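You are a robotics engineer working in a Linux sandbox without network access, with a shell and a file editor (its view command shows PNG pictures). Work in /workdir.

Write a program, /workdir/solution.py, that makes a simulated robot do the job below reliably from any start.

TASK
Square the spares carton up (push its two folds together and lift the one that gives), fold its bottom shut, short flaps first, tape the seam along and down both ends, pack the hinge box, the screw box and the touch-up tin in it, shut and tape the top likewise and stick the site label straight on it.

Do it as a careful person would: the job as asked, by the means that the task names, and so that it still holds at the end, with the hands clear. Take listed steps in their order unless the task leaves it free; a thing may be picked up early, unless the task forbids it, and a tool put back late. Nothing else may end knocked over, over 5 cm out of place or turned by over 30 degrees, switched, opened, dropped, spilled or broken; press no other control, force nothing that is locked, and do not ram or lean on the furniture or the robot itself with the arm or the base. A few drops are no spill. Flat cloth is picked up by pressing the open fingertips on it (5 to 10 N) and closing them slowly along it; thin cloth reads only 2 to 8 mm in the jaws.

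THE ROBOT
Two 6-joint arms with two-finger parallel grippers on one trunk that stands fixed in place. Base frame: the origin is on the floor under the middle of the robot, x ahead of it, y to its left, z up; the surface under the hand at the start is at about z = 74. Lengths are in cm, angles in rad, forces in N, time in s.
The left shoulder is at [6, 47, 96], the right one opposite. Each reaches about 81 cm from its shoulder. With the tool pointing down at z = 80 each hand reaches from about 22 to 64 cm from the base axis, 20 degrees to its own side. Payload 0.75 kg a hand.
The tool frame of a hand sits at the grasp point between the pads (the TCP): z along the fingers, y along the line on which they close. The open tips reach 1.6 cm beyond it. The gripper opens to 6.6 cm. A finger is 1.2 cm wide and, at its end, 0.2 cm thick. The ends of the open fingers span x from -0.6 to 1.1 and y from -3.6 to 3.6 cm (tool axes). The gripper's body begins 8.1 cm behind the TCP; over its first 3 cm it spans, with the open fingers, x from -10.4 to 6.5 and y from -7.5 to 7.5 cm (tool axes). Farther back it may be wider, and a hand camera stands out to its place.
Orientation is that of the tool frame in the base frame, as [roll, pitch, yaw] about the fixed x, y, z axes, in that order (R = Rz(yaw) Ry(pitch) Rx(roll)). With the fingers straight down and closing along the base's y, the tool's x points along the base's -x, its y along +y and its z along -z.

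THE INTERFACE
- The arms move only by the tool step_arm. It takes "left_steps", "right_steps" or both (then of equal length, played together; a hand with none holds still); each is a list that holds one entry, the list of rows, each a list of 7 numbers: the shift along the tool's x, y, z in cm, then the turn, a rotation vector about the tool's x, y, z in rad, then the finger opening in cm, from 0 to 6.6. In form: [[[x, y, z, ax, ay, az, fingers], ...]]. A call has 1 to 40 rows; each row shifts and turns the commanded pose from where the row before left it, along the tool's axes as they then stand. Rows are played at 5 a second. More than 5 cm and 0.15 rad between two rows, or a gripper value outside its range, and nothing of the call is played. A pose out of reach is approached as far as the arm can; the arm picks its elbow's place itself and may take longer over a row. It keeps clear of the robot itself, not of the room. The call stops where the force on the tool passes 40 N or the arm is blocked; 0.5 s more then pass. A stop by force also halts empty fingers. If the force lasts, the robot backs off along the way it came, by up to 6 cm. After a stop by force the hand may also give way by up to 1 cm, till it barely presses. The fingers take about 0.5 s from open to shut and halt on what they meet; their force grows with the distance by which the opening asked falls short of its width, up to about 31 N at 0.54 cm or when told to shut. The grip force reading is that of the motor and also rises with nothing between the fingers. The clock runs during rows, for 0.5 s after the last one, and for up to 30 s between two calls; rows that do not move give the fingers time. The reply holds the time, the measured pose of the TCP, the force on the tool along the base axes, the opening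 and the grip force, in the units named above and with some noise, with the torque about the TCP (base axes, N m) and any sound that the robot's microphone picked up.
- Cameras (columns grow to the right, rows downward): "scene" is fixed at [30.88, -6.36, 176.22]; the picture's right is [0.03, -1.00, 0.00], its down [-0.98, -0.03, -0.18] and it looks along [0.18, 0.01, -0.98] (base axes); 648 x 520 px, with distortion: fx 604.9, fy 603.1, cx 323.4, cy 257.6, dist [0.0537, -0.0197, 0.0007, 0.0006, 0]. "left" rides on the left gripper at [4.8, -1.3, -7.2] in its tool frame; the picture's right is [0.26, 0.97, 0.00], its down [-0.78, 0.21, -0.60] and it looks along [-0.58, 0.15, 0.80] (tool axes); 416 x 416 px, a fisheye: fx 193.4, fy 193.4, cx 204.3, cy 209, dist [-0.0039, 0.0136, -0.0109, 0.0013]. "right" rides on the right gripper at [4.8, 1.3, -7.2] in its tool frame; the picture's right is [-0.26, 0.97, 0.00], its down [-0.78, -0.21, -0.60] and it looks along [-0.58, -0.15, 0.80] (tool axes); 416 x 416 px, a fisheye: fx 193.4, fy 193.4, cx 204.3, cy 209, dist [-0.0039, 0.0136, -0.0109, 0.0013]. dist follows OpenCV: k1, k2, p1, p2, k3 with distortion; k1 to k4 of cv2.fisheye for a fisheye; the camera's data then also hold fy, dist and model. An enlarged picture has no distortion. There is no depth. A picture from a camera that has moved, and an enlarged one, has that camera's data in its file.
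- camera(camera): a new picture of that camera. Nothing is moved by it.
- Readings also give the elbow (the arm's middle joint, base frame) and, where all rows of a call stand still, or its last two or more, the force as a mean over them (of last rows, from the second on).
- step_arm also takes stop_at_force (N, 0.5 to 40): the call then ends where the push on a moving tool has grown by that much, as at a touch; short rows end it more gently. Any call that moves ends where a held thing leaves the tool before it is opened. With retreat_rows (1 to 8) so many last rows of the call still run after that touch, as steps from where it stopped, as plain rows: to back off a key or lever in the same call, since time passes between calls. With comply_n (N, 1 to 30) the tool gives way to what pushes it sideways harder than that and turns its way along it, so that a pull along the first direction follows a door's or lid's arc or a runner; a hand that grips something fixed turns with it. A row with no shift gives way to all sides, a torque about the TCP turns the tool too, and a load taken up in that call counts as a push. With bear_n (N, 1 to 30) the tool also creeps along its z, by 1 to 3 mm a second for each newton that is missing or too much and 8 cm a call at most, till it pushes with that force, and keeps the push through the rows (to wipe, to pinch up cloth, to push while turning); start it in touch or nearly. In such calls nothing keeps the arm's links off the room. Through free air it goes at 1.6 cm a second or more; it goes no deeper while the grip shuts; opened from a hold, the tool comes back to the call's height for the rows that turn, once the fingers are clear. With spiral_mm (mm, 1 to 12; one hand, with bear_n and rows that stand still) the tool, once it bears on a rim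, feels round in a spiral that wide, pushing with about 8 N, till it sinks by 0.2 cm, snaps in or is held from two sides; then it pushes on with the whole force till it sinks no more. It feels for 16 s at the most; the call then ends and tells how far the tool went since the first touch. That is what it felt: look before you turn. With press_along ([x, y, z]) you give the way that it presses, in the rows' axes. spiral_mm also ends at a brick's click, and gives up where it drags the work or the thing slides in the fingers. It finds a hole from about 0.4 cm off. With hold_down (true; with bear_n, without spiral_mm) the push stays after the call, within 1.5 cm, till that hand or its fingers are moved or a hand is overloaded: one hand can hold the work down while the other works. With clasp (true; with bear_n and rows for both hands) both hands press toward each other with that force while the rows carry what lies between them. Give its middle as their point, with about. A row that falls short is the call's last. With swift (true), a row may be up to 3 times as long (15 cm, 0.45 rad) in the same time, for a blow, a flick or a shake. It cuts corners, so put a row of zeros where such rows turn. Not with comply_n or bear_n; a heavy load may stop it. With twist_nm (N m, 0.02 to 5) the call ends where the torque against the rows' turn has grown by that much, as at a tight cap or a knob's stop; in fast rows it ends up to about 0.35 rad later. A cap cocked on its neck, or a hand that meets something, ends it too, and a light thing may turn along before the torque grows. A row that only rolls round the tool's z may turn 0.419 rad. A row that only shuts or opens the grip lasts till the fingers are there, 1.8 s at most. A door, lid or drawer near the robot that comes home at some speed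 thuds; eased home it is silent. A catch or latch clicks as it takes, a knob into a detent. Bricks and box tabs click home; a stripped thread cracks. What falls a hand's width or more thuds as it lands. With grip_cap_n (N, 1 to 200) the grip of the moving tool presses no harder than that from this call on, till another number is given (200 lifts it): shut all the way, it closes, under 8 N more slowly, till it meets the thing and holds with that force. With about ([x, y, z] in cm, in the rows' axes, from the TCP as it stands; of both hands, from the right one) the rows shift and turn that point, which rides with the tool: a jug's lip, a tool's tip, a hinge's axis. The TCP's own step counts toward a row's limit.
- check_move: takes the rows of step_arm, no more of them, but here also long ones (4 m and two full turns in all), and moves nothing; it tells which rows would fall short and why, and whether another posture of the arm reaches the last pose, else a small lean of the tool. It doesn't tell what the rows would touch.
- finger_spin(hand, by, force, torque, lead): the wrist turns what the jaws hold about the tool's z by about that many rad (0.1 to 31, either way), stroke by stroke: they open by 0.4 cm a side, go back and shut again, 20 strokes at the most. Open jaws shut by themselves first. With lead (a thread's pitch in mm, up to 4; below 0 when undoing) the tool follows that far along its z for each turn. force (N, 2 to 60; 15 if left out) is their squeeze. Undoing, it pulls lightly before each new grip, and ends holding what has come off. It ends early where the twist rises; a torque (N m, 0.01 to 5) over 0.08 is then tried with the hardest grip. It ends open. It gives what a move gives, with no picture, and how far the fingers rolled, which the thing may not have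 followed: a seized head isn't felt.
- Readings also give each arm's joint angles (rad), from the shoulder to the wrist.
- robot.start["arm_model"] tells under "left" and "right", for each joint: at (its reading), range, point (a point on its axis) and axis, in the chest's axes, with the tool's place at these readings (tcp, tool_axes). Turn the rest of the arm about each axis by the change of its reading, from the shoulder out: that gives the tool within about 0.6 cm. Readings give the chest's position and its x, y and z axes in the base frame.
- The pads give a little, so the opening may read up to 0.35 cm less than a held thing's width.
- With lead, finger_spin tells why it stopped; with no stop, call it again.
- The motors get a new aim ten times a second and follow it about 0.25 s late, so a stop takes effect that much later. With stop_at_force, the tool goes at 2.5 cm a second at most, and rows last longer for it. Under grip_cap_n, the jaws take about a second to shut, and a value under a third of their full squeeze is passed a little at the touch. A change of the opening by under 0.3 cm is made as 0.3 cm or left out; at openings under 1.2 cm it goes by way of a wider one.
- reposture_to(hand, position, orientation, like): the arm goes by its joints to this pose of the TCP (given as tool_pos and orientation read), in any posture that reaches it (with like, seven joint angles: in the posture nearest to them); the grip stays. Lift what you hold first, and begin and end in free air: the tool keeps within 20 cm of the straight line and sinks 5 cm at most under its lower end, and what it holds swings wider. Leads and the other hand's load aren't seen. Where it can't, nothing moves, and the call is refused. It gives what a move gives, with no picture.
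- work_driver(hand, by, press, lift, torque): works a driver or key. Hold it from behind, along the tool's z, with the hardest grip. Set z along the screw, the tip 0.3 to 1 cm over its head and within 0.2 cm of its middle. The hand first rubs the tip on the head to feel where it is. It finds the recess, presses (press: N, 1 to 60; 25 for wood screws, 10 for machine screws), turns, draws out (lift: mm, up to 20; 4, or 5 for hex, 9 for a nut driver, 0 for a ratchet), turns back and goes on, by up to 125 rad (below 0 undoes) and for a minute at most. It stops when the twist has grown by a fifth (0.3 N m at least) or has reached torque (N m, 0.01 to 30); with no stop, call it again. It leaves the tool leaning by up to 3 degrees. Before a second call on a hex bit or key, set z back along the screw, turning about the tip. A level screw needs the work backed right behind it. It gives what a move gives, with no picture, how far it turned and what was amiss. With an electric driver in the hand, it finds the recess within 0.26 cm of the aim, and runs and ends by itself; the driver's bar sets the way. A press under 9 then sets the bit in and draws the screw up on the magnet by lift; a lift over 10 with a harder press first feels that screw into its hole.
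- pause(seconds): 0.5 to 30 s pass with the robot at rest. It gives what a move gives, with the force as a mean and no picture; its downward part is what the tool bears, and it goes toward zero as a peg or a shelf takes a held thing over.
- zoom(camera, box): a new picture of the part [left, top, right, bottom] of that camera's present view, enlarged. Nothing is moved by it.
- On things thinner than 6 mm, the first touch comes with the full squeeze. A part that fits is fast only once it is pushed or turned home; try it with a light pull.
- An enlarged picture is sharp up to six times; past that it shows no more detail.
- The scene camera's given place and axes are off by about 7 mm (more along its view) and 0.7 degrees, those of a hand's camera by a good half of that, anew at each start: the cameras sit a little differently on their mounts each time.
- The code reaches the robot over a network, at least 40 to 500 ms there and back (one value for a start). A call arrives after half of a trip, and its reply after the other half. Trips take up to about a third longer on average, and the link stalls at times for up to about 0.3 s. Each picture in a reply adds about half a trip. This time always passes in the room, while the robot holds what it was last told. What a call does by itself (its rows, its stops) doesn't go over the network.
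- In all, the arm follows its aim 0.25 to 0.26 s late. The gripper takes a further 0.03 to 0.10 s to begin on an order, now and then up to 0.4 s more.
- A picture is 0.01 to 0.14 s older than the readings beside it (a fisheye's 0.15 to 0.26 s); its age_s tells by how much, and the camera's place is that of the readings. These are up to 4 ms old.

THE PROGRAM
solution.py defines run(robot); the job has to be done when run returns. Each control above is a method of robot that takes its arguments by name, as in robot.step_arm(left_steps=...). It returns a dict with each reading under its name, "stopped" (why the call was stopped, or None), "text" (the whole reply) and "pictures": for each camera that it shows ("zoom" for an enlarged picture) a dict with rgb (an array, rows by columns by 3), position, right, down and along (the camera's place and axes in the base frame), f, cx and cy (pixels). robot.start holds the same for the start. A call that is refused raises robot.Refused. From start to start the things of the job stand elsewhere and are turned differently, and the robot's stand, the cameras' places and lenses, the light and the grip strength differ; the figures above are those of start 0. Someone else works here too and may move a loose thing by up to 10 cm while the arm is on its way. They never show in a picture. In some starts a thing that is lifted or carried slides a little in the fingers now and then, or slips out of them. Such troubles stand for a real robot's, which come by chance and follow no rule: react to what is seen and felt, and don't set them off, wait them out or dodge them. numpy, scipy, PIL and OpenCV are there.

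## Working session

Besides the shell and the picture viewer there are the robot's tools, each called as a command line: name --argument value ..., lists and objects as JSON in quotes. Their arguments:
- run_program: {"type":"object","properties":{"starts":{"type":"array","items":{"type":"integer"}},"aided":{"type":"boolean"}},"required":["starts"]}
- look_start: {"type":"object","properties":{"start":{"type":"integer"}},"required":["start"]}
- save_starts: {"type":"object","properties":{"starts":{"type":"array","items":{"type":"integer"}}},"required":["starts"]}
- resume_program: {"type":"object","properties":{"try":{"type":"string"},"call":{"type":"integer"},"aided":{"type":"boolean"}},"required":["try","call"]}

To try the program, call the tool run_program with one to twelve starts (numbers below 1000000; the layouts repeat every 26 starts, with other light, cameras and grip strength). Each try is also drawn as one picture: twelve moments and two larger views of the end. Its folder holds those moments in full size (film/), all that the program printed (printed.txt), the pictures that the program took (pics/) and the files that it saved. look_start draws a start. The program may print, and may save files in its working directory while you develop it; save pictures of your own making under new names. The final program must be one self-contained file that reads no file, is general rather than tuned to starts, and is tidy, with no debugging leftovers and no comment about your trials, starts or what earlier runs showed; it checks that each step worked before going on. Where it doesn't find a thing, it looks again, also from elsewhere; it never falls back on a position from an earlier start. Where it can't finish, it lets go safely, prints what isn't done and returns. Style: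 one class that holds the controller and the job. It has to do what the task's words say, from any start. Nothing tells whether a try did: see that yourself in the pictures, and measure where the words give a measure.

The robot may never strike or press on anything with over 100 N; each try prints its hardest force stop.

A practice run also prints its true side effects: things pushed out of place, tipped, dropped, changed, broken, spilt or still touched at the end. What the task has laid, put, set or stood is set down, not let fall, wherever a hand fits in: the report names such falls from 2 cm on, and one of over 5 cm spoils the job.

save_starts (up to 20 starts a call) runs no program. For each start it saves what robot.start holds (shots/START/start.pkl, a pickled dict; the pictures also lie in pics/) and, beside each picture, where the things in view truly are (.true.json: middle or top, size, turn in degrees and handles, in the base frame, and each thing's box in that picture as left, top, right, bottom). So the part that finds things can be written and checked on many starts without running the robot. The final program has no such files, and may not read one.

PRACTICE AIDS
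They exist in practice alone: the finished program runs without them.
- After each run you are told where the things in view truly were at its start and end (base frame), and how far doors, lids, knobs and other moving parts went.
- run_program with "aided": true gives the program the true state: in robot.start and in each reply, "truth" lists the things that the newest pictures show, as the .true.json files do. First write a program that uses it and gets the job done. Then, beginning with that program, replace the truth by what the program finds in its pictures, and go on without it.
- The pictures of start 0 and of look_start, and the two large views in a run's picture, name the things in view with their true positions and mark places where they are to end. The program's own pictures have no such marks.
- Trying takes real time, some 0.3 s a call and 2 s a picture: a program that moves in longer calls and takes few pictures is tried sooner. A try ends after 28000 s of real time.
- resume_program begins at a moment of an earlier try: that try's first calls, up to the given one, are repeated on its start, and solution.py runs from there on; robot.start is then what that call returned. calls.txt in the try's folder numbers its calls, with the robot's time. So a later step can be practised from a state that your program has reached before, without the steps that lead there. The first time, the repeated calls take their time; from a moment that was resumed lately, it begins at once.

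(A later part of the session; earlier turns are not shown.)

```bash
cd /workdir/src; sed -n '/^def unloaded/,/^def at_fold/p' 25_scripts.py; sed -n '/^def sliding/,/^def flipping/p' 25_scripts.py | head -50; sed -n '/^def finger_balls/,/^def block/p' 10_geom.py | head -40; cat mc.py | cut -c1-240
```

```text
def unloaded(*hands):
    return {hand: np.zeros(3) for hand in hands}


def opened(width, hands=HANDS):
    return {hand: width for hand in hands}


def pinching(frame, along, out, lean, side=1):
    """The hand with a flap between its pads, leaning along the crease."""
    return frame @ pose([along, 0, out], axes(-Z * cos(lean) - X * sin(lean), side * X))


def nudging(rim, i, angle, along=0, lean=45, swing=0, out=6.3):
    """The hand with its fingertips on the outside of a flap; as that turns, they roll from one corner on to the other."""
    R = wall(rim, i)[:3, :3] @ Rz(swing) @ axes(Y * sin(lean) - Z * cos(lean), -Y)
    corner = 0.6 * np.clip((angle + lean - 90) / 20, -1, 1)
    return tip_at(app(flap(rim, i, angle), [along + corner * sin(swing), -0.2, out - corner * cos(swing)]), R, (corner, 0, 1.6))


def at_fold(spot, hand, across, up, lean, corner=-0.6):
def sliding(start, end, roll=0, slope=32):
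    """Turns the shut, inverted carton and slides it across, lightly clasped between both hands; roll and slope are the right one's."""
    def hands(hand, spot, away=0, up=0):
        pivot = placed(spot, RIM['inverted'] - 6 + up) @ pose(X)
        return clasping(hand, pivot, *((np.clip(180 - spot[2], 0, 25), 42) if hand == 'left' else (roll, slope)), away)
    way = np.linspace(start[:3], end[:3], 3)
    return [dict(left=hands('left', start, 3), jaws={'left': 5.5}, free=True), dict(right=hands('right', start, 3), jaws={'right': 5.5}, free=True),
            dict(both(hands, start), speed=5),
            dict(push={hand: 6 * SIDE[hand] * Rz(start[2])[:, 1] for hand in HANDS}),
            dict(both(lambda hand, spot: hands(hand, spot, up=0.6), *way), speed=5, passes=hull(placed(end), 18.8, 0), rests=footprint(end)),
            dict(both(hands, end), push=unloaded(*HANDS)),
            dict(both(lambda hand, away: hands(hand, end, away), 3))]


def flipping(start, end):
def finger_balls(jaw):
    """The fingers as balls (x, y, z, radius) in the tool frame."""
    finger = np.array([(0.2, 0.1, 1.1, 0.6), (0.1, 0.3, 0.2, 0.85), (-0.2, 0.5, -1.0, 1.25), (-0.6, 0.8, -2.7, 1.7), (-1.1, 1.8, -5.6, 2.7)])
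    finger[:, 1] += jaw / 2
    return np.vstack([finger, finger * [1, -1, 1, 1]])


def hand_balls(hand, jaw):
    eye = -1.3 * SIDE[hand]
    rail = [(0, y, -9.5, 1.7) for y in (-5.8, -3, 0, 3, 5.8)]
    body = [(-7.4, 0, -11.9, 3.7), (-4, 0, -12.5, 2.2), (4.8, eye, -8.2, 1.8), (3.2, eye, -10.5, 2.0), (0, 0, -13, 3.7), (0, 0, -17, 3.7)]
    return np.vstack([finger_balls(jaw), rail, body])


def carried(T, balls):
    return np.column_stack([app(T, balls[:, :3]), balls[:, 3]])


def block(T, size):
"""Monte Carlo dry runs with real joint errors and scatter: python3 mc.py SEEDS... (layout = seed mod 26)"""
import sys,os,pickle,time,glob,numpy as np
sys.path.insert(0,'/workdir/src'); import fake
LAY=pickle.load(open('/workdir/layouts2.pkl','rb'))
if not os.path.exists('/workdir/errors.pkl'):
    E=[]
    for f in sorted(glob.glob('/workdir/runs/1[0-9][0-9]_start*/1.pkl')):
        e=pickle.load(open(f,'rb'))['errors']; E.append({h:e[h] for h in('left','right')})
    pickle.dump(E,open('/workdir/errors.pkl','wb'))
E=pickle.load(open('/workdir/errors.pkl','rb'))
src=compile(open(os.environ.get('SRC','/workdir/solution.py')).read(),'solution.py','exec'); K=float(os.environ.get('K',1))
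for seed in map(int,sys.argv[1:]):
    i=seed%26; rng=np.random.default_rng(seed)
    os.makedirs(f'/tmp/mc/{seed}',exist_ok=True); os.chdir(f'/tmp/mc/{seed}')
    for f in glob.glob('*.*'): os.remove(f)
    G={'__name__':'solution'}; exec(src,G); Dev=G['Dev']; G['STIFFNESS']=G['STIFFNESS']*1e4; G['TRAIL_UP']=G['TRAIL_UP']*0; G['TRAIL_DOWN']=G['TRAIL_DOWN']*0
    last={}
    def true(s,n):
        v=s.spots[n].copy()
        if n in last and (last[n].shape!=v.shape or np.abs(last[n]-v).max()>1e-6) or n not in last:
            moved=n not in last or np.abs(last[n][:3]-v[:3]).max()>1e-6
            k=K*(0.3 if not moved else 1 if n not in last or n in('lying','flat') else 0.45)
            v[:3]+=rng.normal(size=3)*[.7,.7,2]*k
            if len(v)==8 and v[7]==30: v[:3]+=G['DRIFT'][n][:3]
        last[n]=v; return v
    class Dry(Dev):
        def survey(s):
            sp,(f,l)=LAY[i]
            f=20.7 if i in (16,19) else 35.7 if i in (12,13,24) else 30.7 if i in (0,20,25) else 25.7
            if i==1: l=48
            s.edges=(f+rng.normal()*.3,l)
            for h in G['HANDS']: s.errors[h]=E[rng.integers(len(E))][h].copy(); s.q[h]=s.q[h]+s.errors[h][:6]
            d=rng.normal(size=3)*[.4,.3,.5]
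            for n,v in sp.items(): s.note(n,np.array(v)+d); last[n]=s.spots[n].copy()
            s.withdraw()
        def check_grip(s):
            w=rng.normal(3,5*K); s.grip_on_gun=G['inv'](G['slipped']([rng.normal(.2,.3),rng.normal(0,.25),w]))@G['gun_grip'](); s.load['right']=G['gun_load'](s.grip_on_gun)
        def look(s,c): return {'camera':c}
        def seam(s,*a): return (0,0,0)
        def find(s,n,*a,**k): s.note(n,true(s,n)); return True
        def seek(s,n,*a,**k):
            if n!=s.state: return 0,s.spots[n]
            s.spots[n]=true(s,n); return 1,s.spots[n]
        def call(s,name,**k):
            r=Dev.call(s,name,**k); s.heard+=['rip','snap']; return r
        def width(s,h):
            if s.jaw[h]>0: return s.jaw[h]
            f=sys._getframe(1)
            if f.f_code.co_name=='check_width': return G['GOODS'][f.f_locals['name']][1]
            return 2.2 if f.f_code.co_name=='take_gun' or s.load[h]['weight'] else 0.25
        def confirm(s,*a): pass
        def band(s,*a): return 1
        def shows(s,*a): return 0
        def label_error(s,*a): return np.zeros(3)
    G['Dev']=Dry; G['STATE'],G['FIRST'],G['LAST'],G['PEEK']=None,0,int(os.environ.get('LAST',99)),False; G['print']=lambda *a,**k: print(*a,**k) if k else None
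    f=fake.Fake(G,pickle.load(open(f'/workdir/shots/{i}/start.pkl','rb'))); t=time.time()
    G['run'](f)
    bad=[l.strip()[:130] for l in open('log.txt') if l.startswith(('FAILED','TROUBLE','  tight'))]
    if any(b.startswith(('FAILED','TROUBLE')) for b in bad): print(seed,f'L{i}',' | '.join(dict.fromkeys(bad)),flush=True)
    else:
        for x in glob.glob('*.pkl')+['fric.txt']: os.remove(x)
```

```bash
cd /workdir/src; wc -l *.py; cat 25_scripts.py
```

```text
   241 10_geom.py
   119 20_shapes.py
   556 25_scripts.py
   180 30_vision.py
   242 40_motion.py
    95 45_planning.py
   136 50_seeing.py
   158 55_finding.py
   575 60_job.py
     4 90_run.py
   234 dev_overlay.py
    40 dry.py
     7 ed.py
    20 ev.py
    44 fake.py
    17 gv.py
    61 mc.py
     6 mk.py
    34 pl.py
    42 vz.py
    52 x_collect.py
    20 x_crease.py
    35 x_cut.py
    17 x_flip.py
    23 x_job.py
    16 x_label.py
    49 x_lever.py
    41 x_near.py
    19 x_peek.py
    32 x_tape.py
  3115 total

# ---------------------------------------------------------------- the moves
#
# A script is a list of steps. A step holds the arguments of Packer.move. With 'free' its hand finds its own way
# to the pose; 'passes' gives points that the work passes through, give or take its 'sway', 'rests' those on which it comes to stand.
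# 'settle' names hands that are then in free air, 'feel' those on the table, 'holding' those with card in their jaws;
# 'rolls' is the way in which the gun lays tape, 'load' what the hand carries from this step on.

REMARKS = ('passes', 'sway', 'rests', 'holding', 'rolls', 'settle', 'feel', 'load')
BLADE = np.array([0, -3.3, 1.6])  # the end of a pad of the open hand
ROLLER = np.array([14.1, -5.2, 3.1])
GUN_BALLS = np.array([(3.65, 0.9, 2.9, 6), (10.5, -2.5, 2.9, 2.9), (14.1, -5.2, 1.5, 1.4), (14.1, -5.2, 4.7, 1.4), (-13.5, -1.75, 2.8, 1.9)])
LABEL_LOAD = dict(NO_LOAD, balls=np.array([(x, -0.27 * z, z, 1.8) for z in (5, 10) for x in (-2.5, 2.5, 2 + z / 2)]))
LABEL_START = np.array([4.1, -4.2, 0])  # over which point of the lid the label's near edge hangs at first
ROLLS = (72, -72, 62, -62, 50, -50)  # how far the gun may be rolled before it is lifted
TWISTS = (0, 5, -5, 10, -10, 15, -15)  # and how far it may be turned on the table
DRAGS = [({'left': (left, 9.5, 0.9), 'right': (right, -17, 1.3)}, lean) for lean in (15, 28, 40) for right in (6, -2) for left in (-11, -6, 0)]
LEANS = ((0, 0), (30, 0), (0, 20), (0, -20), (30, 25), (30, -25))  # of the hand that slides the gun: along its handle and across
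NEAR_GUN = ('plate', 'carton', 'leaflet')
DEEPEST = {'inverted': 135, 'upright': 127}  # how far the short flaps can be bent in
RESTING = {state: 0.56 * (angle - 9.5) for state, angle in DEEPEST.items()}  # and where they spring back to
TAILS = {'inverted': 5.2, 'upright': 4.0}  # how far down the near end the tape gun's roller goes
FLATTEST = {'inverted': 6, 'upright': 24}  # the gun's least slope there, with the hand over the robot's plate
NEAR = {'inverted': (8, 0), 'upright': (0, 12)}  # the further slope and the tilt that are planned for
TAPING = {'heel': (0, -4, -8, -12), 'near': list(itertools.product(range(0, 28, 3), (0, 12))),
          'far': sorted(itertools.product(range(115, 166, 5), (0, 4, 8)), key=lambda style: 2 * style[1] - style[0])}
PLACES = {'hinge box': (-7, -20), 'screw box': (6.7, 19), 'tin': (0.3, 0)}  # where along the seam each is packed, and the hand's roll there
DRIFT = {'inverted': np.array([0.3, -1, 3.5]), 'upright': np.zeros(3)}  # how the carton gives way while its long flaps are folded
PINCH = 38  # how steeply the hands come at the flaps of the lying carton
SPLAY = 18  # how far the long top flaps are bent outward; one that leans in would lock the short ones
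PITCH = 26  # the lean at which the hand's cameras fit between the long flaps
FLAP_OF = {'left': 0, 'right': 1}  # the short flap next to each hand while the seam runs across


def both(make, *values):
    """The poses of both hands for each of the values."""
    return {hand: [make(hand, value) for value in values] for hand in HANDS}


def unloaded(*hands):
    return {hand: np.zeros(3) for hand in hands}


def opened(width, hands=HANDS):
    return {hand: width for hand in hands}


def pinching(frame, along, out, lean, side=1):
    """The hand with a flap between its pads, leaning along the crease."""
    return frame @ pose([along, 0, out], axes(-Z * cos(lean) - X * sin(lean), side * X))


def nudging(rim, i, angle, along=0, lean=45, swing=0, out=6.3):
    """The hand with its fingertips on the outside of a flap; as that turns, they roll from one corner on to the other."""
    R = wall(rim, i)[:3, :3] @ Rz(swing) @ axes(Y * sin(lean) - Z * cos(lean), -Y)
    corner = 0.6 * np.clip((angle + lean - 90) / 20, -1, 1)
    return tip_at(app(flap(rim, i, angle), [along + corner * sin(swing), -0.2, out - corner * cos(swing)]), R, (corner, 0, 1.6))


def at_fold(spot, hand, across, up, lean, corner=-0.6):
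    """The hand beside the lying carton, leaning away from it, with a corner of its fingertips at this place."""
    inward = -SIDE[hand] * Y
    return placed(spot) @ tip_at([-1.5, across, up], axes(inward * sin(lean) - Z * cos(lean), inward), (corner, 0, 1.6))


def leaning(hand, point, lean):
    """The hand with its fingertips on a point, leaning towards its shoulder."""
    away = unit((point - shoulder(hand)) * [1, 1, 0])
    return tip_at(point, axes(away * sin(lean) - Z * cos(lean), -away), (0.6, 0, 1.6))


def flat_points(spot):
    return hull(lying([*spot[:3], 2]), 8.6, -18.8, 2)


def dragging(start, end, places, lean=15):
    """Presses on these places of the flat carton and draws it along; it takes both hands to turn it. Leaning, the left one reaches farther."""
    def point(hand, spot):
        return app(placed(spot), places[hand])

    def pressing(hand, spot, up=0):
        return leaning(hand, point(hand, spot) + up * Z, lean if hand == 'left' else 10)
    way = np.linspace(start, end, 4)
    pull = {hand: 3 * np.tanh((point(hand, end) - point(hand, start)) / 6) for hand in places}
    return [*({hand: pressing(hand, start, 5), 'jaws': {hand: 0}, 'free': True} for hand in places),
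            dict({hand: [pressing(hand, start)] * 2 for hand in places}, push=dict.fromkeys(places, [0 * Z, -12 * Z]), speed=6),
            dict({hand: [pressing(hand, spot) for spot in way[1:]] for hand in places}, push={hand: pull[hand] - 12 * Z for hand in places}, speed=6,
                 passes=np.vstack([flat_points(spot) for spot in way[1:]]), rests=np.array([point(hand, spot) - 4 * X for hand in places for spot in way])),
            dict({hand: [pressing(hand, end, up) for up in (0, 5)] for hand in places}, push=unloaded(*places))]


def blade(spot, across, up, lean=18):
    """The right hand with the end of one pad at this place by the lying carton's right fold; its other finger is over the carton."""
    return placed(spot) @ tip_at([-1.5, across, up], axes(Y * sin(lean) - Z * cos(lean), -X), BLADE)


def arc(spot, angle, radius=16.8):
    """That pad at the right fold, as the wall under it stands at this angle. On a steep wall it lies outside, and the other finger on top."""
    steep = ramp(angle, 45, 78)
    _, across, up = Rx(-angle) @ [0, steep * np.interp(angle, (78, 135), (0.35, 1.05)) - radius, -0.4 * steep]
    return blade(spot, across - 12, up + 0.4, np.interp(angle, (10, 45, 78), (18, 20, 8.7)))


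def swinging(spot, angles, forces=(5,), brace=(0, 0), **more):
    """Swings the right fold through these angles, bearing along its wall with these forces; the left hand pushes against that and down."""
    R = Rz(spot[2])
    pushes = [R @ Rx(-angle) @ (0, force, 2.5) for angle, force in zip(angles, itertools.cycle(forces))]
    return dict(right=[arc(spot, angle) for angle in angles], push={'right': pushes, 'left': -R @ (0, *brace)}, speed=6) | more


def squeezing(spot, height):
    """Feels for the table and pushes the flat carton's folds together, each at the height of its crease; that of the right one is given."""
    def hands(hand, up):
        return at_fold(spot, hand, 13.6, up, 20) if hand == 'left' else blade(spot, -30.7, up)
    across = Rz(spot[2])[:, 1]
    return [dict(left=hands('left', 6), jaws={'left': 4}, free=True), dict(right=hands('right', 6), jaws={'right': 6.6}, free=True),
            dict(both(hands, 1), speed=8, settle=HANDS),
            dict(both(hands, 0), push=dict.fromkeys(HANDS, -12 * Z), speed=3, wait=1, feel=HANDS),
            dict(right=blade(spot, -29.8, height + 0.9), push=unloaded('right'), speed=4),
            dict(right=blade(spot, -29.6, height + 0.2), speed=3, settle=['right']),
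            dict(right=[blade(spot, -29.5, height), blade(spot, -28.5, height)], speed=2, steady=True, passes=flat_points(spot)),
            dict(push={'left': -12 * Z - 9 * across, 'right': 16 * across}, wait=1)]


def levering(spot):
    """Lifts the right fold while it is still pushed."""
    return [swinging(spot, (9, 16, 25, 35), (15, 12, 8, 5), (7, 12), speed=3)]


def lowering(spot):
    """Lays the lifted fold down again."""
    return [swinging(spot, (24, 13, 4), brace=(3, 8)),
            dict(push=unloaded(*HANDS)),
            dict(left=[at_fold(spot, 'left', 14.5, up, 20) for up in (1, 7)], right=[blade(spot, -31, up) for up in (2, 7)])]


def propping(spot):
    """Takes hold of a carton that has sunk back halfway."""
    return [dict(left=at_fold(spot, 'left', 14.5, 6, 20), jaws={'left': 4}, free=True), dict(right=arc(spot, spot[3], 21), jaws={'right': 6.6}, free=True),
            dict(left=at_fold(spot, 'left', 13.4, 0, 20), right=arc(spot, spot[3], 18), speed=5, settle=['right']),
            swinging(spot, [spot[3] - 1.5], (9,), (6, 8), speed=3)]


def beside(spot, aside):
    return np.r_[app(placed(spot), -aside * Y)[:2], spot[2:]]


def raising(start, aside):
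    """Swings the right fold up and far beyond square, as the card springs back; to have room for that, the carton is pushed aside meanwhile."""
    spot = beside(start, aside)
    return [swinging(start, [max(45, start[3])], brace=(5, 0), left=at_fold(start, 'left', 13.4, 0.1, 20)),
            swinging(spot, [56], brace=(7, 0), left=at_fold(spot, 'left', 13.1, 0, 40)),
            swinging(spot, (66, 78, 90), (5, 6, 10), (3, 8)),
            swinging(spot, [90], [10]),
            dict(left=[at_fold(spot, 'left', 15, 1, 40), at_fold(spot, 'left', 30, 19, 30)]),
            swinging(spot, (100, 110, 120, 128, 136), (10, 8, 6, 5, 4), passes=hull(lying([*spot[:3], 135]), 8.6, -18.8, 135)),
            swinging(spot, (126, 115, 104, 92, 82), [3]),
            dict(right=[arc(spot, 80, 17.5), arc(spot, 74, 24)], push=unloaded('right'), speed=8)]


def shoving(start, end):
    """Pushes the lying carton across with the spread fingers of one hand."""
    hand = 'right' if end[1] > start[1] else 'left'

    def against(spot, away=0):
        return at_fold(spot, hand, -14.3 - away, 7.5, 50, 0.6) if hand == 'right' else at_fold(spot, hand, 11.7 + away, 3, 40, 0.6)
    return [{hand: against(start, 3), 'jaws': {hand: 6}, 'free': True}, {hand: [against(start), against(end), against(end, 3)], 'speed': 7}]


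def standing_up(spot, turn, end, lean=PINCH):
    """Pinches the short bottom flaps of the lying carton and stands it on its top flaps; turn is where it turns (x, y, lift)."""
    def hands(hand, rim, angle, out=6, lean=lean):
        return pinching(flap(rim, FLAP_OF[hand], angle, 93), 2.5 * SIDE[hand], out, -lean * SIDE[hand], SIDE[hand])

    def first(hand, away):
        place = app(flap(lying(spot), FLAP_OF[hand], 0, spot[3]), [2.5 * SIDE[hand], 0, 6])
        return back(pose(place, hands(hand, square, 0)[:3, :3]), away) @ pose(R=Ry(2.5 * away))

    def turned(angle):
        x, y, yaw = np.array([turn[0], turn[1], end[2] - 90]) + max(0, 1 - angle / 45) * (middle - [turn[0], turn[1], end[2] - 90])
        height = TABLE + 2 + 13.7 * sin(angle) + 8.9 * cos(angle) + turn[2] * sin(angle)
        return pose([x, y, height], Rz(yaw) @ Ry(angle)) @ pose(-5.1 * X, np.column_stack([Y, -Z, -X]))

    middle = np.r_[app(lying(spot), -5.1 * Z)[:2], spot[2]]
    square, down = lying([*middle, 90]), placed(end, RIM['inverted'] + 0.1)
    way = [turned(angle) for angle in range(10, 90, 10)] + [blend(turned(90), shifted(down, 1.2 * Z), t) for t in np.linspace(0, 1, 4)]
    swept = np.vstack([hull(rim, 8.6, -18.8, corner) for rim in way for corner in (77, 90)])
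    return [dict(left=first('left', 6), jaws={'left': 3.5}, free=True), dict(right=first('right', 6), jaws={'right': 3.5}, free=True),
            dict(both(first, 0), speed=6),
            dict(jaws=opened(0), wait=3, grip_cap_n=200, holding=HANDS),
            dict(both(lambda hand, rim: hands(hand, rim, -10), turned(0)), speed=5),
            dict(both(lambda hand, rim: hands(hand, rim, -20), *way), speed=10, passes=swept, sway=np.linspace(0, 6, len(swept)).clip(max=2)),
            dict(both(lambda hand, angle: hands(hand, down, angle), -20, -5), speed=4, rests=footprint(end)),
            dict(jaws=opened(4), wait=3),
            dict(both(lambda hand, out: hands(hand, down, -5, out, 22), 11.5))]


def gripping(spot):
    """What the hands have to do to stand the carton up from this spot, wherever it is to be turned."""
    steps = standing_up(np.r_[spot[:3], 76], (37, spot[1] / 2, 0), (38, spot[1] / 2, 90))
    return [*steps[:5], {hand: steps[5][hand][:4] for hand in HANDS}]


def squaring(spot, aside):
    """All that is done to the carton where it lies, and a centimetre's play for the left hand, which works at full stretch."""
    aside = max(0, aside)
    return [dict(left=at_fold(spot, 'left', 12.6, -0.5, 20), free=True), *squeezing(spot, 1), *levering(spot),
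            *raising(np.r_[spot, 35], aside), *shoving(beside(spot, aside + 0.01), spot), *gripping(spot)]


def creasing(state, spot):
    """Bends both short flaps in so far that they stay nearly shut; it takes the pads' grip to keep the tube from shearing."""
    def hands(hand, angle):
        side, pitch = SIDE[hand], np.interp(angle, (70, 115), (0, 19))
        R = wall(rim, FLAP_OF[hand], spot[3])[:3, :3] @ Rx(np.interp(angle, (0, 90), (12, 20)))
        return tip_at(app(flap(rim, FLAP_OF[hand], angle, spot[3]), [-0.074 * side * pitch, -0.2, 6.8]),
                      R @ axes(-side * X * sin(pitch) - Z * cos(pitch), side * X), (0, 2 * side, 1.6))

    def bending(angles):
        return {hand: [flap(rim, FLAP_OF[hand], angle)[:3, 1] * np.interp(angle, (first, 20, 135), (0, 3, 8)) for angle in angles] for hand in HANDS}
    rim, first = placed(spot, RIM[state]), min(5, *np.r_[spot, 0, 0][4:6]) - 13
    down, up = np.linspace(first, DEEPEST[state], 11), np.linspace(DEEPEST[state] - 15, 50, 5)
    return [dict(left=back(hands('left', first), 6), jaws={'left': 4}, free=True), dict(right=back(hands('right', first), 6), jaws={'right': 4}, free=True),
            dict(both(hands, *down), push=bending(down), speed=10),
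            dict(both(hands, *up), push=bending([70, 20, first]), speed=10),
            dict(both(lambda hand, away: back(hands(hand, 50), away), 7))]


def carrying(state, start, end, splay=0, lean=35):
    """Moves the carton by its upright long flaps, which are first bent outward by the splay. Leaning more, the left hand reaches farther."""
    def hands(hand, spot, up=0.0, away=0, angle=0):
        return back(pinching(flap(placed(spot, RIM[state] + up), 2 + (hand == 'left'), angle), 4, 6.5, lean if hand == 'left' else 10), away)
< truncated lines 265-334 >
...""Rolls the gun up the far end, along the seam and down the near end, and tips its blade into the tape; the left hand keeps the carton still.

    Far (with a swing that brings the wrist nearer) and near (with a tilt) set the gun's slopes at the ends, heel is its tilt on the lid.
    Unless it lies well back at the ends, the push prises the jaws open; prised is how far that has turned it in them.
    """
    def roller(along, up, slope, tilt=0):
        R = Rz(np.interp(along, (-11, -5), (-far[1], 0))) @ Rx(tilt) @ axes(Y, -X * cos(slope) - Z * sin(slope))
        return rim @ tip_at([along, aside, up], R, ROLLER) @ grip

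    def far_end(along, depth, less=0):
        roll_on_table = 118 + 5 * (RIM[state] - TABLE - depth)
        return roller(along, 0.29 * prised - depth, min(far[0], roll_on_table) - less)

    def lid(along, up, slope):
        return roller(along, up, slope, heel * ramp(along, -11, -3)) @ pose(R=Rz(prised))

    def near_end(along, depth):
        slope = max(-10, FLATTEST[state] + near[0] + prised / 4 - 3.2 * (tail - depth))
        return roller(along, -depth, slope, near[1]) @ pose(R=Rz(-prised))

    def cutting(along, up, slope):
        return roller(along, up, slope) @ pose(R=Rz(-prised))

    def lifted(*poses):
        return dict(right=poses, push=unloaded('right'), speed=6)

    def pressed(force, way, poses):
        return [dict(right=T, push={'right': rim[:3, :3] @ force}, speed=5, rolls=rim[:3, :3] @ way) for T in poses]

    def seam(first, last):
        return pressed(-8 * Z, X, [lid(min(along + 0.8, 1.15 * along + 1.8, 11.6), 1.3, 79 - along) for along in range(first, last + 1, 2)])
    rim, tail = placed(spot, RIM[state]), TAILS[state]
    return [dict(right=far_end(-16, 5, 12), free=True, load=gun_load(grip)),
            dict(lifted(far_end(-14.4, 4.7, 3)), settle=['right']),
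            *pressed(7 * X, Z, [far_end(-13.6, 4.5)]),
            *[lifted(far_end(-13.7, 4.5), far_end(-13.8, 2.6))] * (state == 'upright'),
            *pressed(7 * X, Z, [far_end(-13.6, depth) for depth in (2.3, 0.4)]),
            lifted(far_end(-13.9, 0.4, 2), far_end(-14, -2.2, 14), lid(-12.4, 2.5, 105), lid(-11.2, 2.4, 90)),
            *seam(-11, -3),
            dict(push=unloaded('left')), *steadying(rim),
            *seam(-1, 11),
            dict(lifted(lid(11.8, 1.9, 67), roller(14.4, 2, 35), near_end(14.6, 1.1)), push={'right': 0 * Z, 'left': -24 * Z}),
            *pressed((0.07 * (FLATTEST[state] + near[0]) - 7.4) * X, -Z, [near_end(13.6, depth) for depth in np.linspace(1.3, tail, 3)]),
            dict(right=[near_end(13.6, tail), cutting(13.6, -tail, 62)], push={'right': -2 * rim[:3, 0]}, speed=8),
            lifted(cutting(18, -3, 58), cutting(19, 9, 62)),
            dict(push=unloaded('left')), dict(left=steadying(rim)[0]['left'])]


def retracing(before, step, gain):
    """Rolls over the last stretch of the tape again, so much harder and a little farther."""
    T, force = step['right'], step['push']['right']
    start = before['right'] if 'rolls' in before else T
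    return [dict(push=unloaded('right')),
            dict(right=[shifted(start, -0.5 * unit(force)), start, shifted(T, 0.5 * step['rolls'])], push={'right': np.outer((0, gain, gain), force)}, speed=5)]


def peering(hand, rim, swing):
    """Aims a hand's camera at the end of the carton on its side, from so far round towards its shoulder."""
    place = app(rim, [12.2 * SIDE[hand], 0, -3])
    way = rim[:3, :3] @ Rz(-swing) @ [SIDE[hand] * cos(55), 0, sin(55)]
    return [{hand: tip_at(place, axes(-way, shoulder(hand) - place), (2.5, 0, 16)), 'jaws': {hand: 6.6}, 'free': True}]


def gun_grip(turn=0):
    """The hand on the gun's handle, close to the roll, in the gun's frame."""
    return pose(HANDLE, Rz(turn) @ Rx(180))


def tipped(spot, roll, up=0):
    """The gun rolled on to its edge and drawn within reach. Lifted flat, it would swing nose down between the pads."""
    way = (shoulder('right') - placed(spot)[:3, 3]) * [1, 1, 0]
    step = abs(sin(roll)) * (6.1 * Z + max(0, norm(way) - 44) * unit(way)) + up * Z
    return shifted(placed(spot) @ pose((HANDLE - Rx(roll) @ HANDLE) * Y, Rx(roll)), step)


def clutching(spot, grip):
    """The right hand comes down well clear of the gun's roll, moves up to it and takes the handle."""
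    def hand(up, short):
        return placed(spot, TABLE + up) @ pose(-short * X) @ grip
    return [dict(right=hand(10, 0.7), jaws={'right': 5.5}, free=True), dict(right=hand(6, 0.7), speed=8, settle=['right']),
            dict(right=hand(0, 0.7), speed=8, stop_at_force=18), dict(right=hand(0, 0), speed=2),
            dict(jaws={'right': 0}, wait=3, grip_cap_n=200)]


def fetching(spot, turn, roll):
    """Takes the gun, rolls it on to its edge and lifts it."""
    grip = gun_grip(turn)
    return [*clutching(spot, grip),
            dict(right=[tipped(spot, share * roll) @ grip for share in (0.25, 0.5, 0.75, 1)] + [tipped(spot, roll, 8) @ grip], speed=8, load=gun_load(grip))]


def shunting(start, end, turn, pitch, roll):
    """Slides the gun over the table by its handle. Leaning, the hand reaches farther."""
    grip = pose(HANDLE + [-1, 0, abs(roll) / 25], Rx(roll) @ Ry(-pitch) @ Rz(turn) @ Rx(180))
    way = [placed(spot, TABLE + 0.2 + 6 * abs(sin(roll))) @ grip for spot in np.linspace(start, end, 7)]
    return [*clutching(start, grip),
            dict(right=way[0], speed=8), dict(right=way[1:], speed=8, load=dict(NO_LOAD, balls=gun_load(grip)['balls'])),
            dict(right=placed(end) @ grip, speed=8, load=NO_LOAD),
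            dict(jaws={'right': 4.5}, wait=3),
            dict(right=placed(end, TABLE + 10) @ grip)]


def returning(spot, grip, roll):
    """Lays the gun down where it was."""
    up = max(0, HANDLE[2] - grip[2, 3])
    return [dict(right=tipped(spot, roll, 8) @ grip, free=True),
            dict(right=[tipped(spot, share * roll, up + 0.3) @ grip for share in (1, 0.75, 0.5, 0.25, 0)], speed=8),
            dict(right=tipped(spot, 0, up) @ grip, load=NO_LOAD),
            dict(jaws={'right': 3.8}, wait=3),
            dict(right=tipped(spot, 0, 10) @ grip)]


def gun_load(grip):
    held = inv(grip)
    return {'balls': carried(held, GUN_BALLS), 'point': app(held, ROLLER), 'weight': 3.5, 'middle': app(held, [2, 0, 2.9]), 'dip': 0.4}


def taking(name, spot, hold, draw, tilt):
    """The left hand takes one of the goods with this hold and lifts it, after drawing it aside. Tilted, it reaches farther."""
    T = placed(spot, TABLE + abs(tilt) / 30) @ hold @ pose(tilt / 64 * Y, Rx(tilt))
    box = np.array(list(itertools.product(np.linspace(-0.5, 0.5, 5), (-0.5, 0.5), (0.5, 1)))) * GOODS[name]
    return [dict(left=shifted(T, 9 * Z), jaws={'left': 6.6}, free=True), dict(left=shifted(T, 4.5 * Z), speed=8, settle=['left']),
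            dict(left=T, speed=8, stop_at_force=18),
            dict(jaws={'left': 0}, wait=6, grip_cap_n=15),
            dict(left=[shifted(T, draw + 0.6 * Z), shifted(T, draw + 8 * Z)], speed=10, passes=app(placed(spot), box) + draw + 2 * Z)]


def goods_hold(name, along, turn, pitch):
    return pose(R=Rz(turn)) @ pose([along, 0, GOODS[name][2] - 1.2], axes(X * sin(pitch) - Z * cos(pitch), -X))


def goods_load(name, hold):
    length, width, height = GOODS[name]
    balls = np.array([(x, 0, height / 2, 0.58 * width) for x in np.linspace(width - length, length - width, 3) / 2])
    return dict(NO_LOAD, balls=carried(inv(hold), balls), weight=1.5)


def setting_down(way, width):
    """The left hand lowers what it holds through these poses, lets go and goes back the same way."""
    return [dict(left=way[0], free=True), dict(left=way[1:-1], speed=10), dict(left=way[-1], speed=4),
            dict(left=way[-1], jaws={'left': width + 1.1}, wait=3, load=NO_LOAD),
            dict(left=[back(way[-1], 3), *way[-3::-1]], speed=10)]


def parking(name, spot, hold):
    """Sets one of the goods on the table. Held well off its middle, it may hang from the pads; coming in aslant lays it flat again."""
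    heavy_end = -np.sign(hold[0, 3]) * (abs(hold[0, 3]) > 1) * X
    way = [placed(spot) @ pose(aside * heavy_end + up * Z) @ hold for aside, up in ((9, 8), (9, 6), (5, 5), (1.2, 2), (0, 0.15))]
    return setting_down(way, GOODS[name][1])


def packing(name, spot, height=2.4):
    """Lowers one of the goods, held at this height over its bottom, between the upright flaps."""
    def hand(share, up):
        along, roll = np.multiply(PLACES[name], share)
        place = [along, np.interp(up, (2, 6, 12, 20), (-2.2, -2.5, -2.7, -1.6)), up + height * cos(roll) + GOODS[name][1] / 2 * abs(sin(roll))]
        return placed(spot, TABLE + 1) @ pose(place, Ry(-roll) @ Rz(-90) @ axes(X * sin(PITCH) - Z * cos(PITCH), -X))
    return setting_down([hand(0, 20), hand(0.3, 12), hand(0.9, 6), hand(1, 2), hand(1, 0)], GOODS[name][1])


def drawing(state, start, end):
    """The right hand presses on the lid of the taped carton and draws it along; bottom up, that works only along the seam."""
    def hand(spot, up):
        return placed(spot, RIM[state]) @ tip_at([0, -1.5, up], axes(-Z * cos(12) - Y * sin(12), Y), (0.6, 0, 1.6))
    return [dict(right=hand(start, 4), jaws={'right': 6.6}, free=True),
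            dict(right=[hand(start, 0)] * 2, push={'right': [0 * Z, (-18 if state == 'upright' else -8) * Z]}, speed=6),
            dict(right=hand(end, 0), speed=5, passes=hull(placed(end), RIM[state] - TABLE, 0), rests=footprint(end) - 2 * X),
            dict(right=[hand(end, up) for up in (0, 5)], push=unloaded('right'))]


def label_grip(turn=-15):
    """The left hand on the end of the label, turned by so much, in a frame at that end with x away from the label."""
    return pose(R=Rz(180) @ Ry(20 / cos(turn))) @ tip_at(1.6 * X, Rz(turn) @ axes(X, Y))


def peeling(spot, grip):
    """The left hand takes the label by the end that overhangs its feeder and draws it off."""
    def hand(away, up, short=0):
        return back(placed(spot, LABEL_HEIGHT) @ pose([-6.05 - away, 0, 0.55 + up], Rz(180)) @ grip, short)
    return [dict(left=hand(0, 0, 7), jaws={'left': 2.6}, free=True), dict(left=hand(0, 0, 2), speed=5, settle=['left']), dict(left=hand(0, 0), speed=4),
            dict(jaws={'left': 0}, wait=3, grip_cap_n=200),
            dict(left=[hand(2, 0.3), hand(5, 0.8), hand(9, 2), hand(12, 5)], speed=6),
            dict(left=hand(12, 14), speed=8, load=LABEL_LOAD)]


def clasping(hand, pivot, roll, slope, away=0.0, twist=0):
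    """The hand against a long wall of the shut carton, which is rolled about the line between the hands."""
    inward = SIDE[hand] * Y
    R = Ry(twist) @ axes(inward * cos(slope) - Z * sin(slope), Z)
    return pivot @ pose(R=Ry(roll)) @ tip_at(-inward * (8.9 + away + 0.6 * abs(sin(slope))), R)


def sliding(start, end, roll=0, slope=32):
    """Turns the shut, inverted carton and slides it across, lightly clasped between both hands; roll and slope are the right one's."""
    def hands(hand, spot, away=0, up=0):
        pivot = placed(spot, RIM['inverted'] - 6 + up) @ pose(X)
        return clasping(hand, pivot, *((np.clip(180 - spot[2], 0, 25), 42) if hand == 'left' else (roll, slope)), away)
    way = np.linspace(start[:3], end[:3], 3)
    return [dict(left=hands('left', start, 3), jaws={'left': 5.5}, free=True), dict(right=hands('right', start, 3), jaws={'right': 5.5}, free=True),
            dict(both(hands, start), speed=5),
            dict(push={hand: 6 * SIDE[hand] * Rz(start[2])[:, 1] for hand in HANDS}),
            dict(both(lambda hand, spot: hands(hand, spot, up=0.6), *way), speed=5, passes=hull(placed(end), 18.8, 0), rests=footprint(end)),
            dict(both(hands, end), push=unloaded(*HANDS)),
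            dict(both(lambda hand, away: hands(hand, end, away), 3))]


def flipping(start, end):
    """Clasps the inverted carton by its long walls, at its centre of mass, and turns it over in the air.

    The hands are crossed, so that all four fingertips bear and the carton cannot swing between two of them.
    """
    def hands(hand, frame, roll=0, away=0):
        twist = -45 * SIDE[hand]
        return clasping(hand, frame, roll, 8 * cos(roll + twist), away, twist)
    pivot, high, rolls = placed(start, RIM['inverted'] - 6.5), placed(end, 94), range(0, 181, 15)
    swept = [hull(high @ pose(R=Ry(roll)) @ pose(6.5 * Z), 0, -18.8) for roll in rolls[::2]]
    return [dict(left=hands('left', pivot, 0, 2.5), jaws={'left': 5.5}, free=True), dict(right=hands('right', pivot, 0, 2.5), jaws={'right': 5.5}, free=True),
            dict(both(hands, pivot), speed=5),
            dict(push={hand: 11 * SIDE[hand] * pivot[:3, 1] for hand in HANDS}),
            dict(both(hands, shifted(pivot, 3.3 * Z)), speed=8),
            dict(both(lambda hand, roll: hands(hand, high, roll), *rolls), speed=10, passes=np.vstack(swept)),
            dict(both(lambda hand, height: hands(hand, placed(end, height), 180), 84, 80.7), speed=6,
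                 rests=footprint(end), passes=hull(placed(end), 19, 0)),
            dict(push=unloaded(*HANDS)),
            dict(both(lambda hand, away: hands(hand, placed(end, 82), 180, away), 3), speed=6)]


def on_label(rim, along, across, up=0.0):
    """The right hand with its fingertips on the label."""
    return rim @ tip_at([along, LABEL_START[1] + across, up], axes(-Z * cos(33) - Y * sin(33), Y), (0.6, 0, 1.6))


def dabbing(rim, places):
    """Presses on the label at each of these places and stays on the last; rubbing would drag the carton along."""
    marks = [(*place, *mark) for place in places for mark in ((1.2, 0), (0, 0), (0, 12), (0, 12), (0, 0), (1.2, 0))][:-2]
    return dict(right=[on_label(rim, *mark[:3]) for mark in marks], push={'right': [-mark[3] * Z for mark in marks]}, speed=7)


def labelling(rim, grip):
    """Lays the label on the lid, far end first, and lets go while the right hand holds it down."""
    def lay(along, up):
        return rim @ pose(LABEL_START + [along, 0, up]) @ grip
    return [dict(left=lay(0, 11), free=True), dict(left=lay(0, 7.8), speed=6),
            dict(left=[lay(0, 5.5), lay(1, 3.5), lay(1.6, 1.2)], speed=4),
            dict(right=on_label(rim, -3.8, 0, 5), jaws={'right': 1.7}, free=True), dabbing(rim, [(-3.8, 0), (0, 0)]),
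            dict(left=lay(1.6, 1.8), jaws={'left': 1.4}, wait=2, load=NO_LOAD),
            dict(left=lay(5, 1.8), speed=2), dict(left=[lay(7, 3), lay(9, 8)], speed=6),
            dict(right=[on_label(rim, 0, 0, up) for up in (0, 3)], push=unloaded('right'), speed=7)]


def smoothing(rim):
    """Presses the rest of the label down."""
    places = [(3.8, 0), (3.8, 2.5), (0, 2.5), (-3.8, 2.5), (-3.8, -2.5), (0, -2.5), (3.8, -2.5)]
    return [dict(right=on_label(rim, 0, 0, 3), jaws={'right': 1.7}, free=True), dabbing(rim, places),
            dict(right=[on_label(rim, *places[-1], up) for up in (0, 8)], push=unloaded('right'), speed=8)]
```

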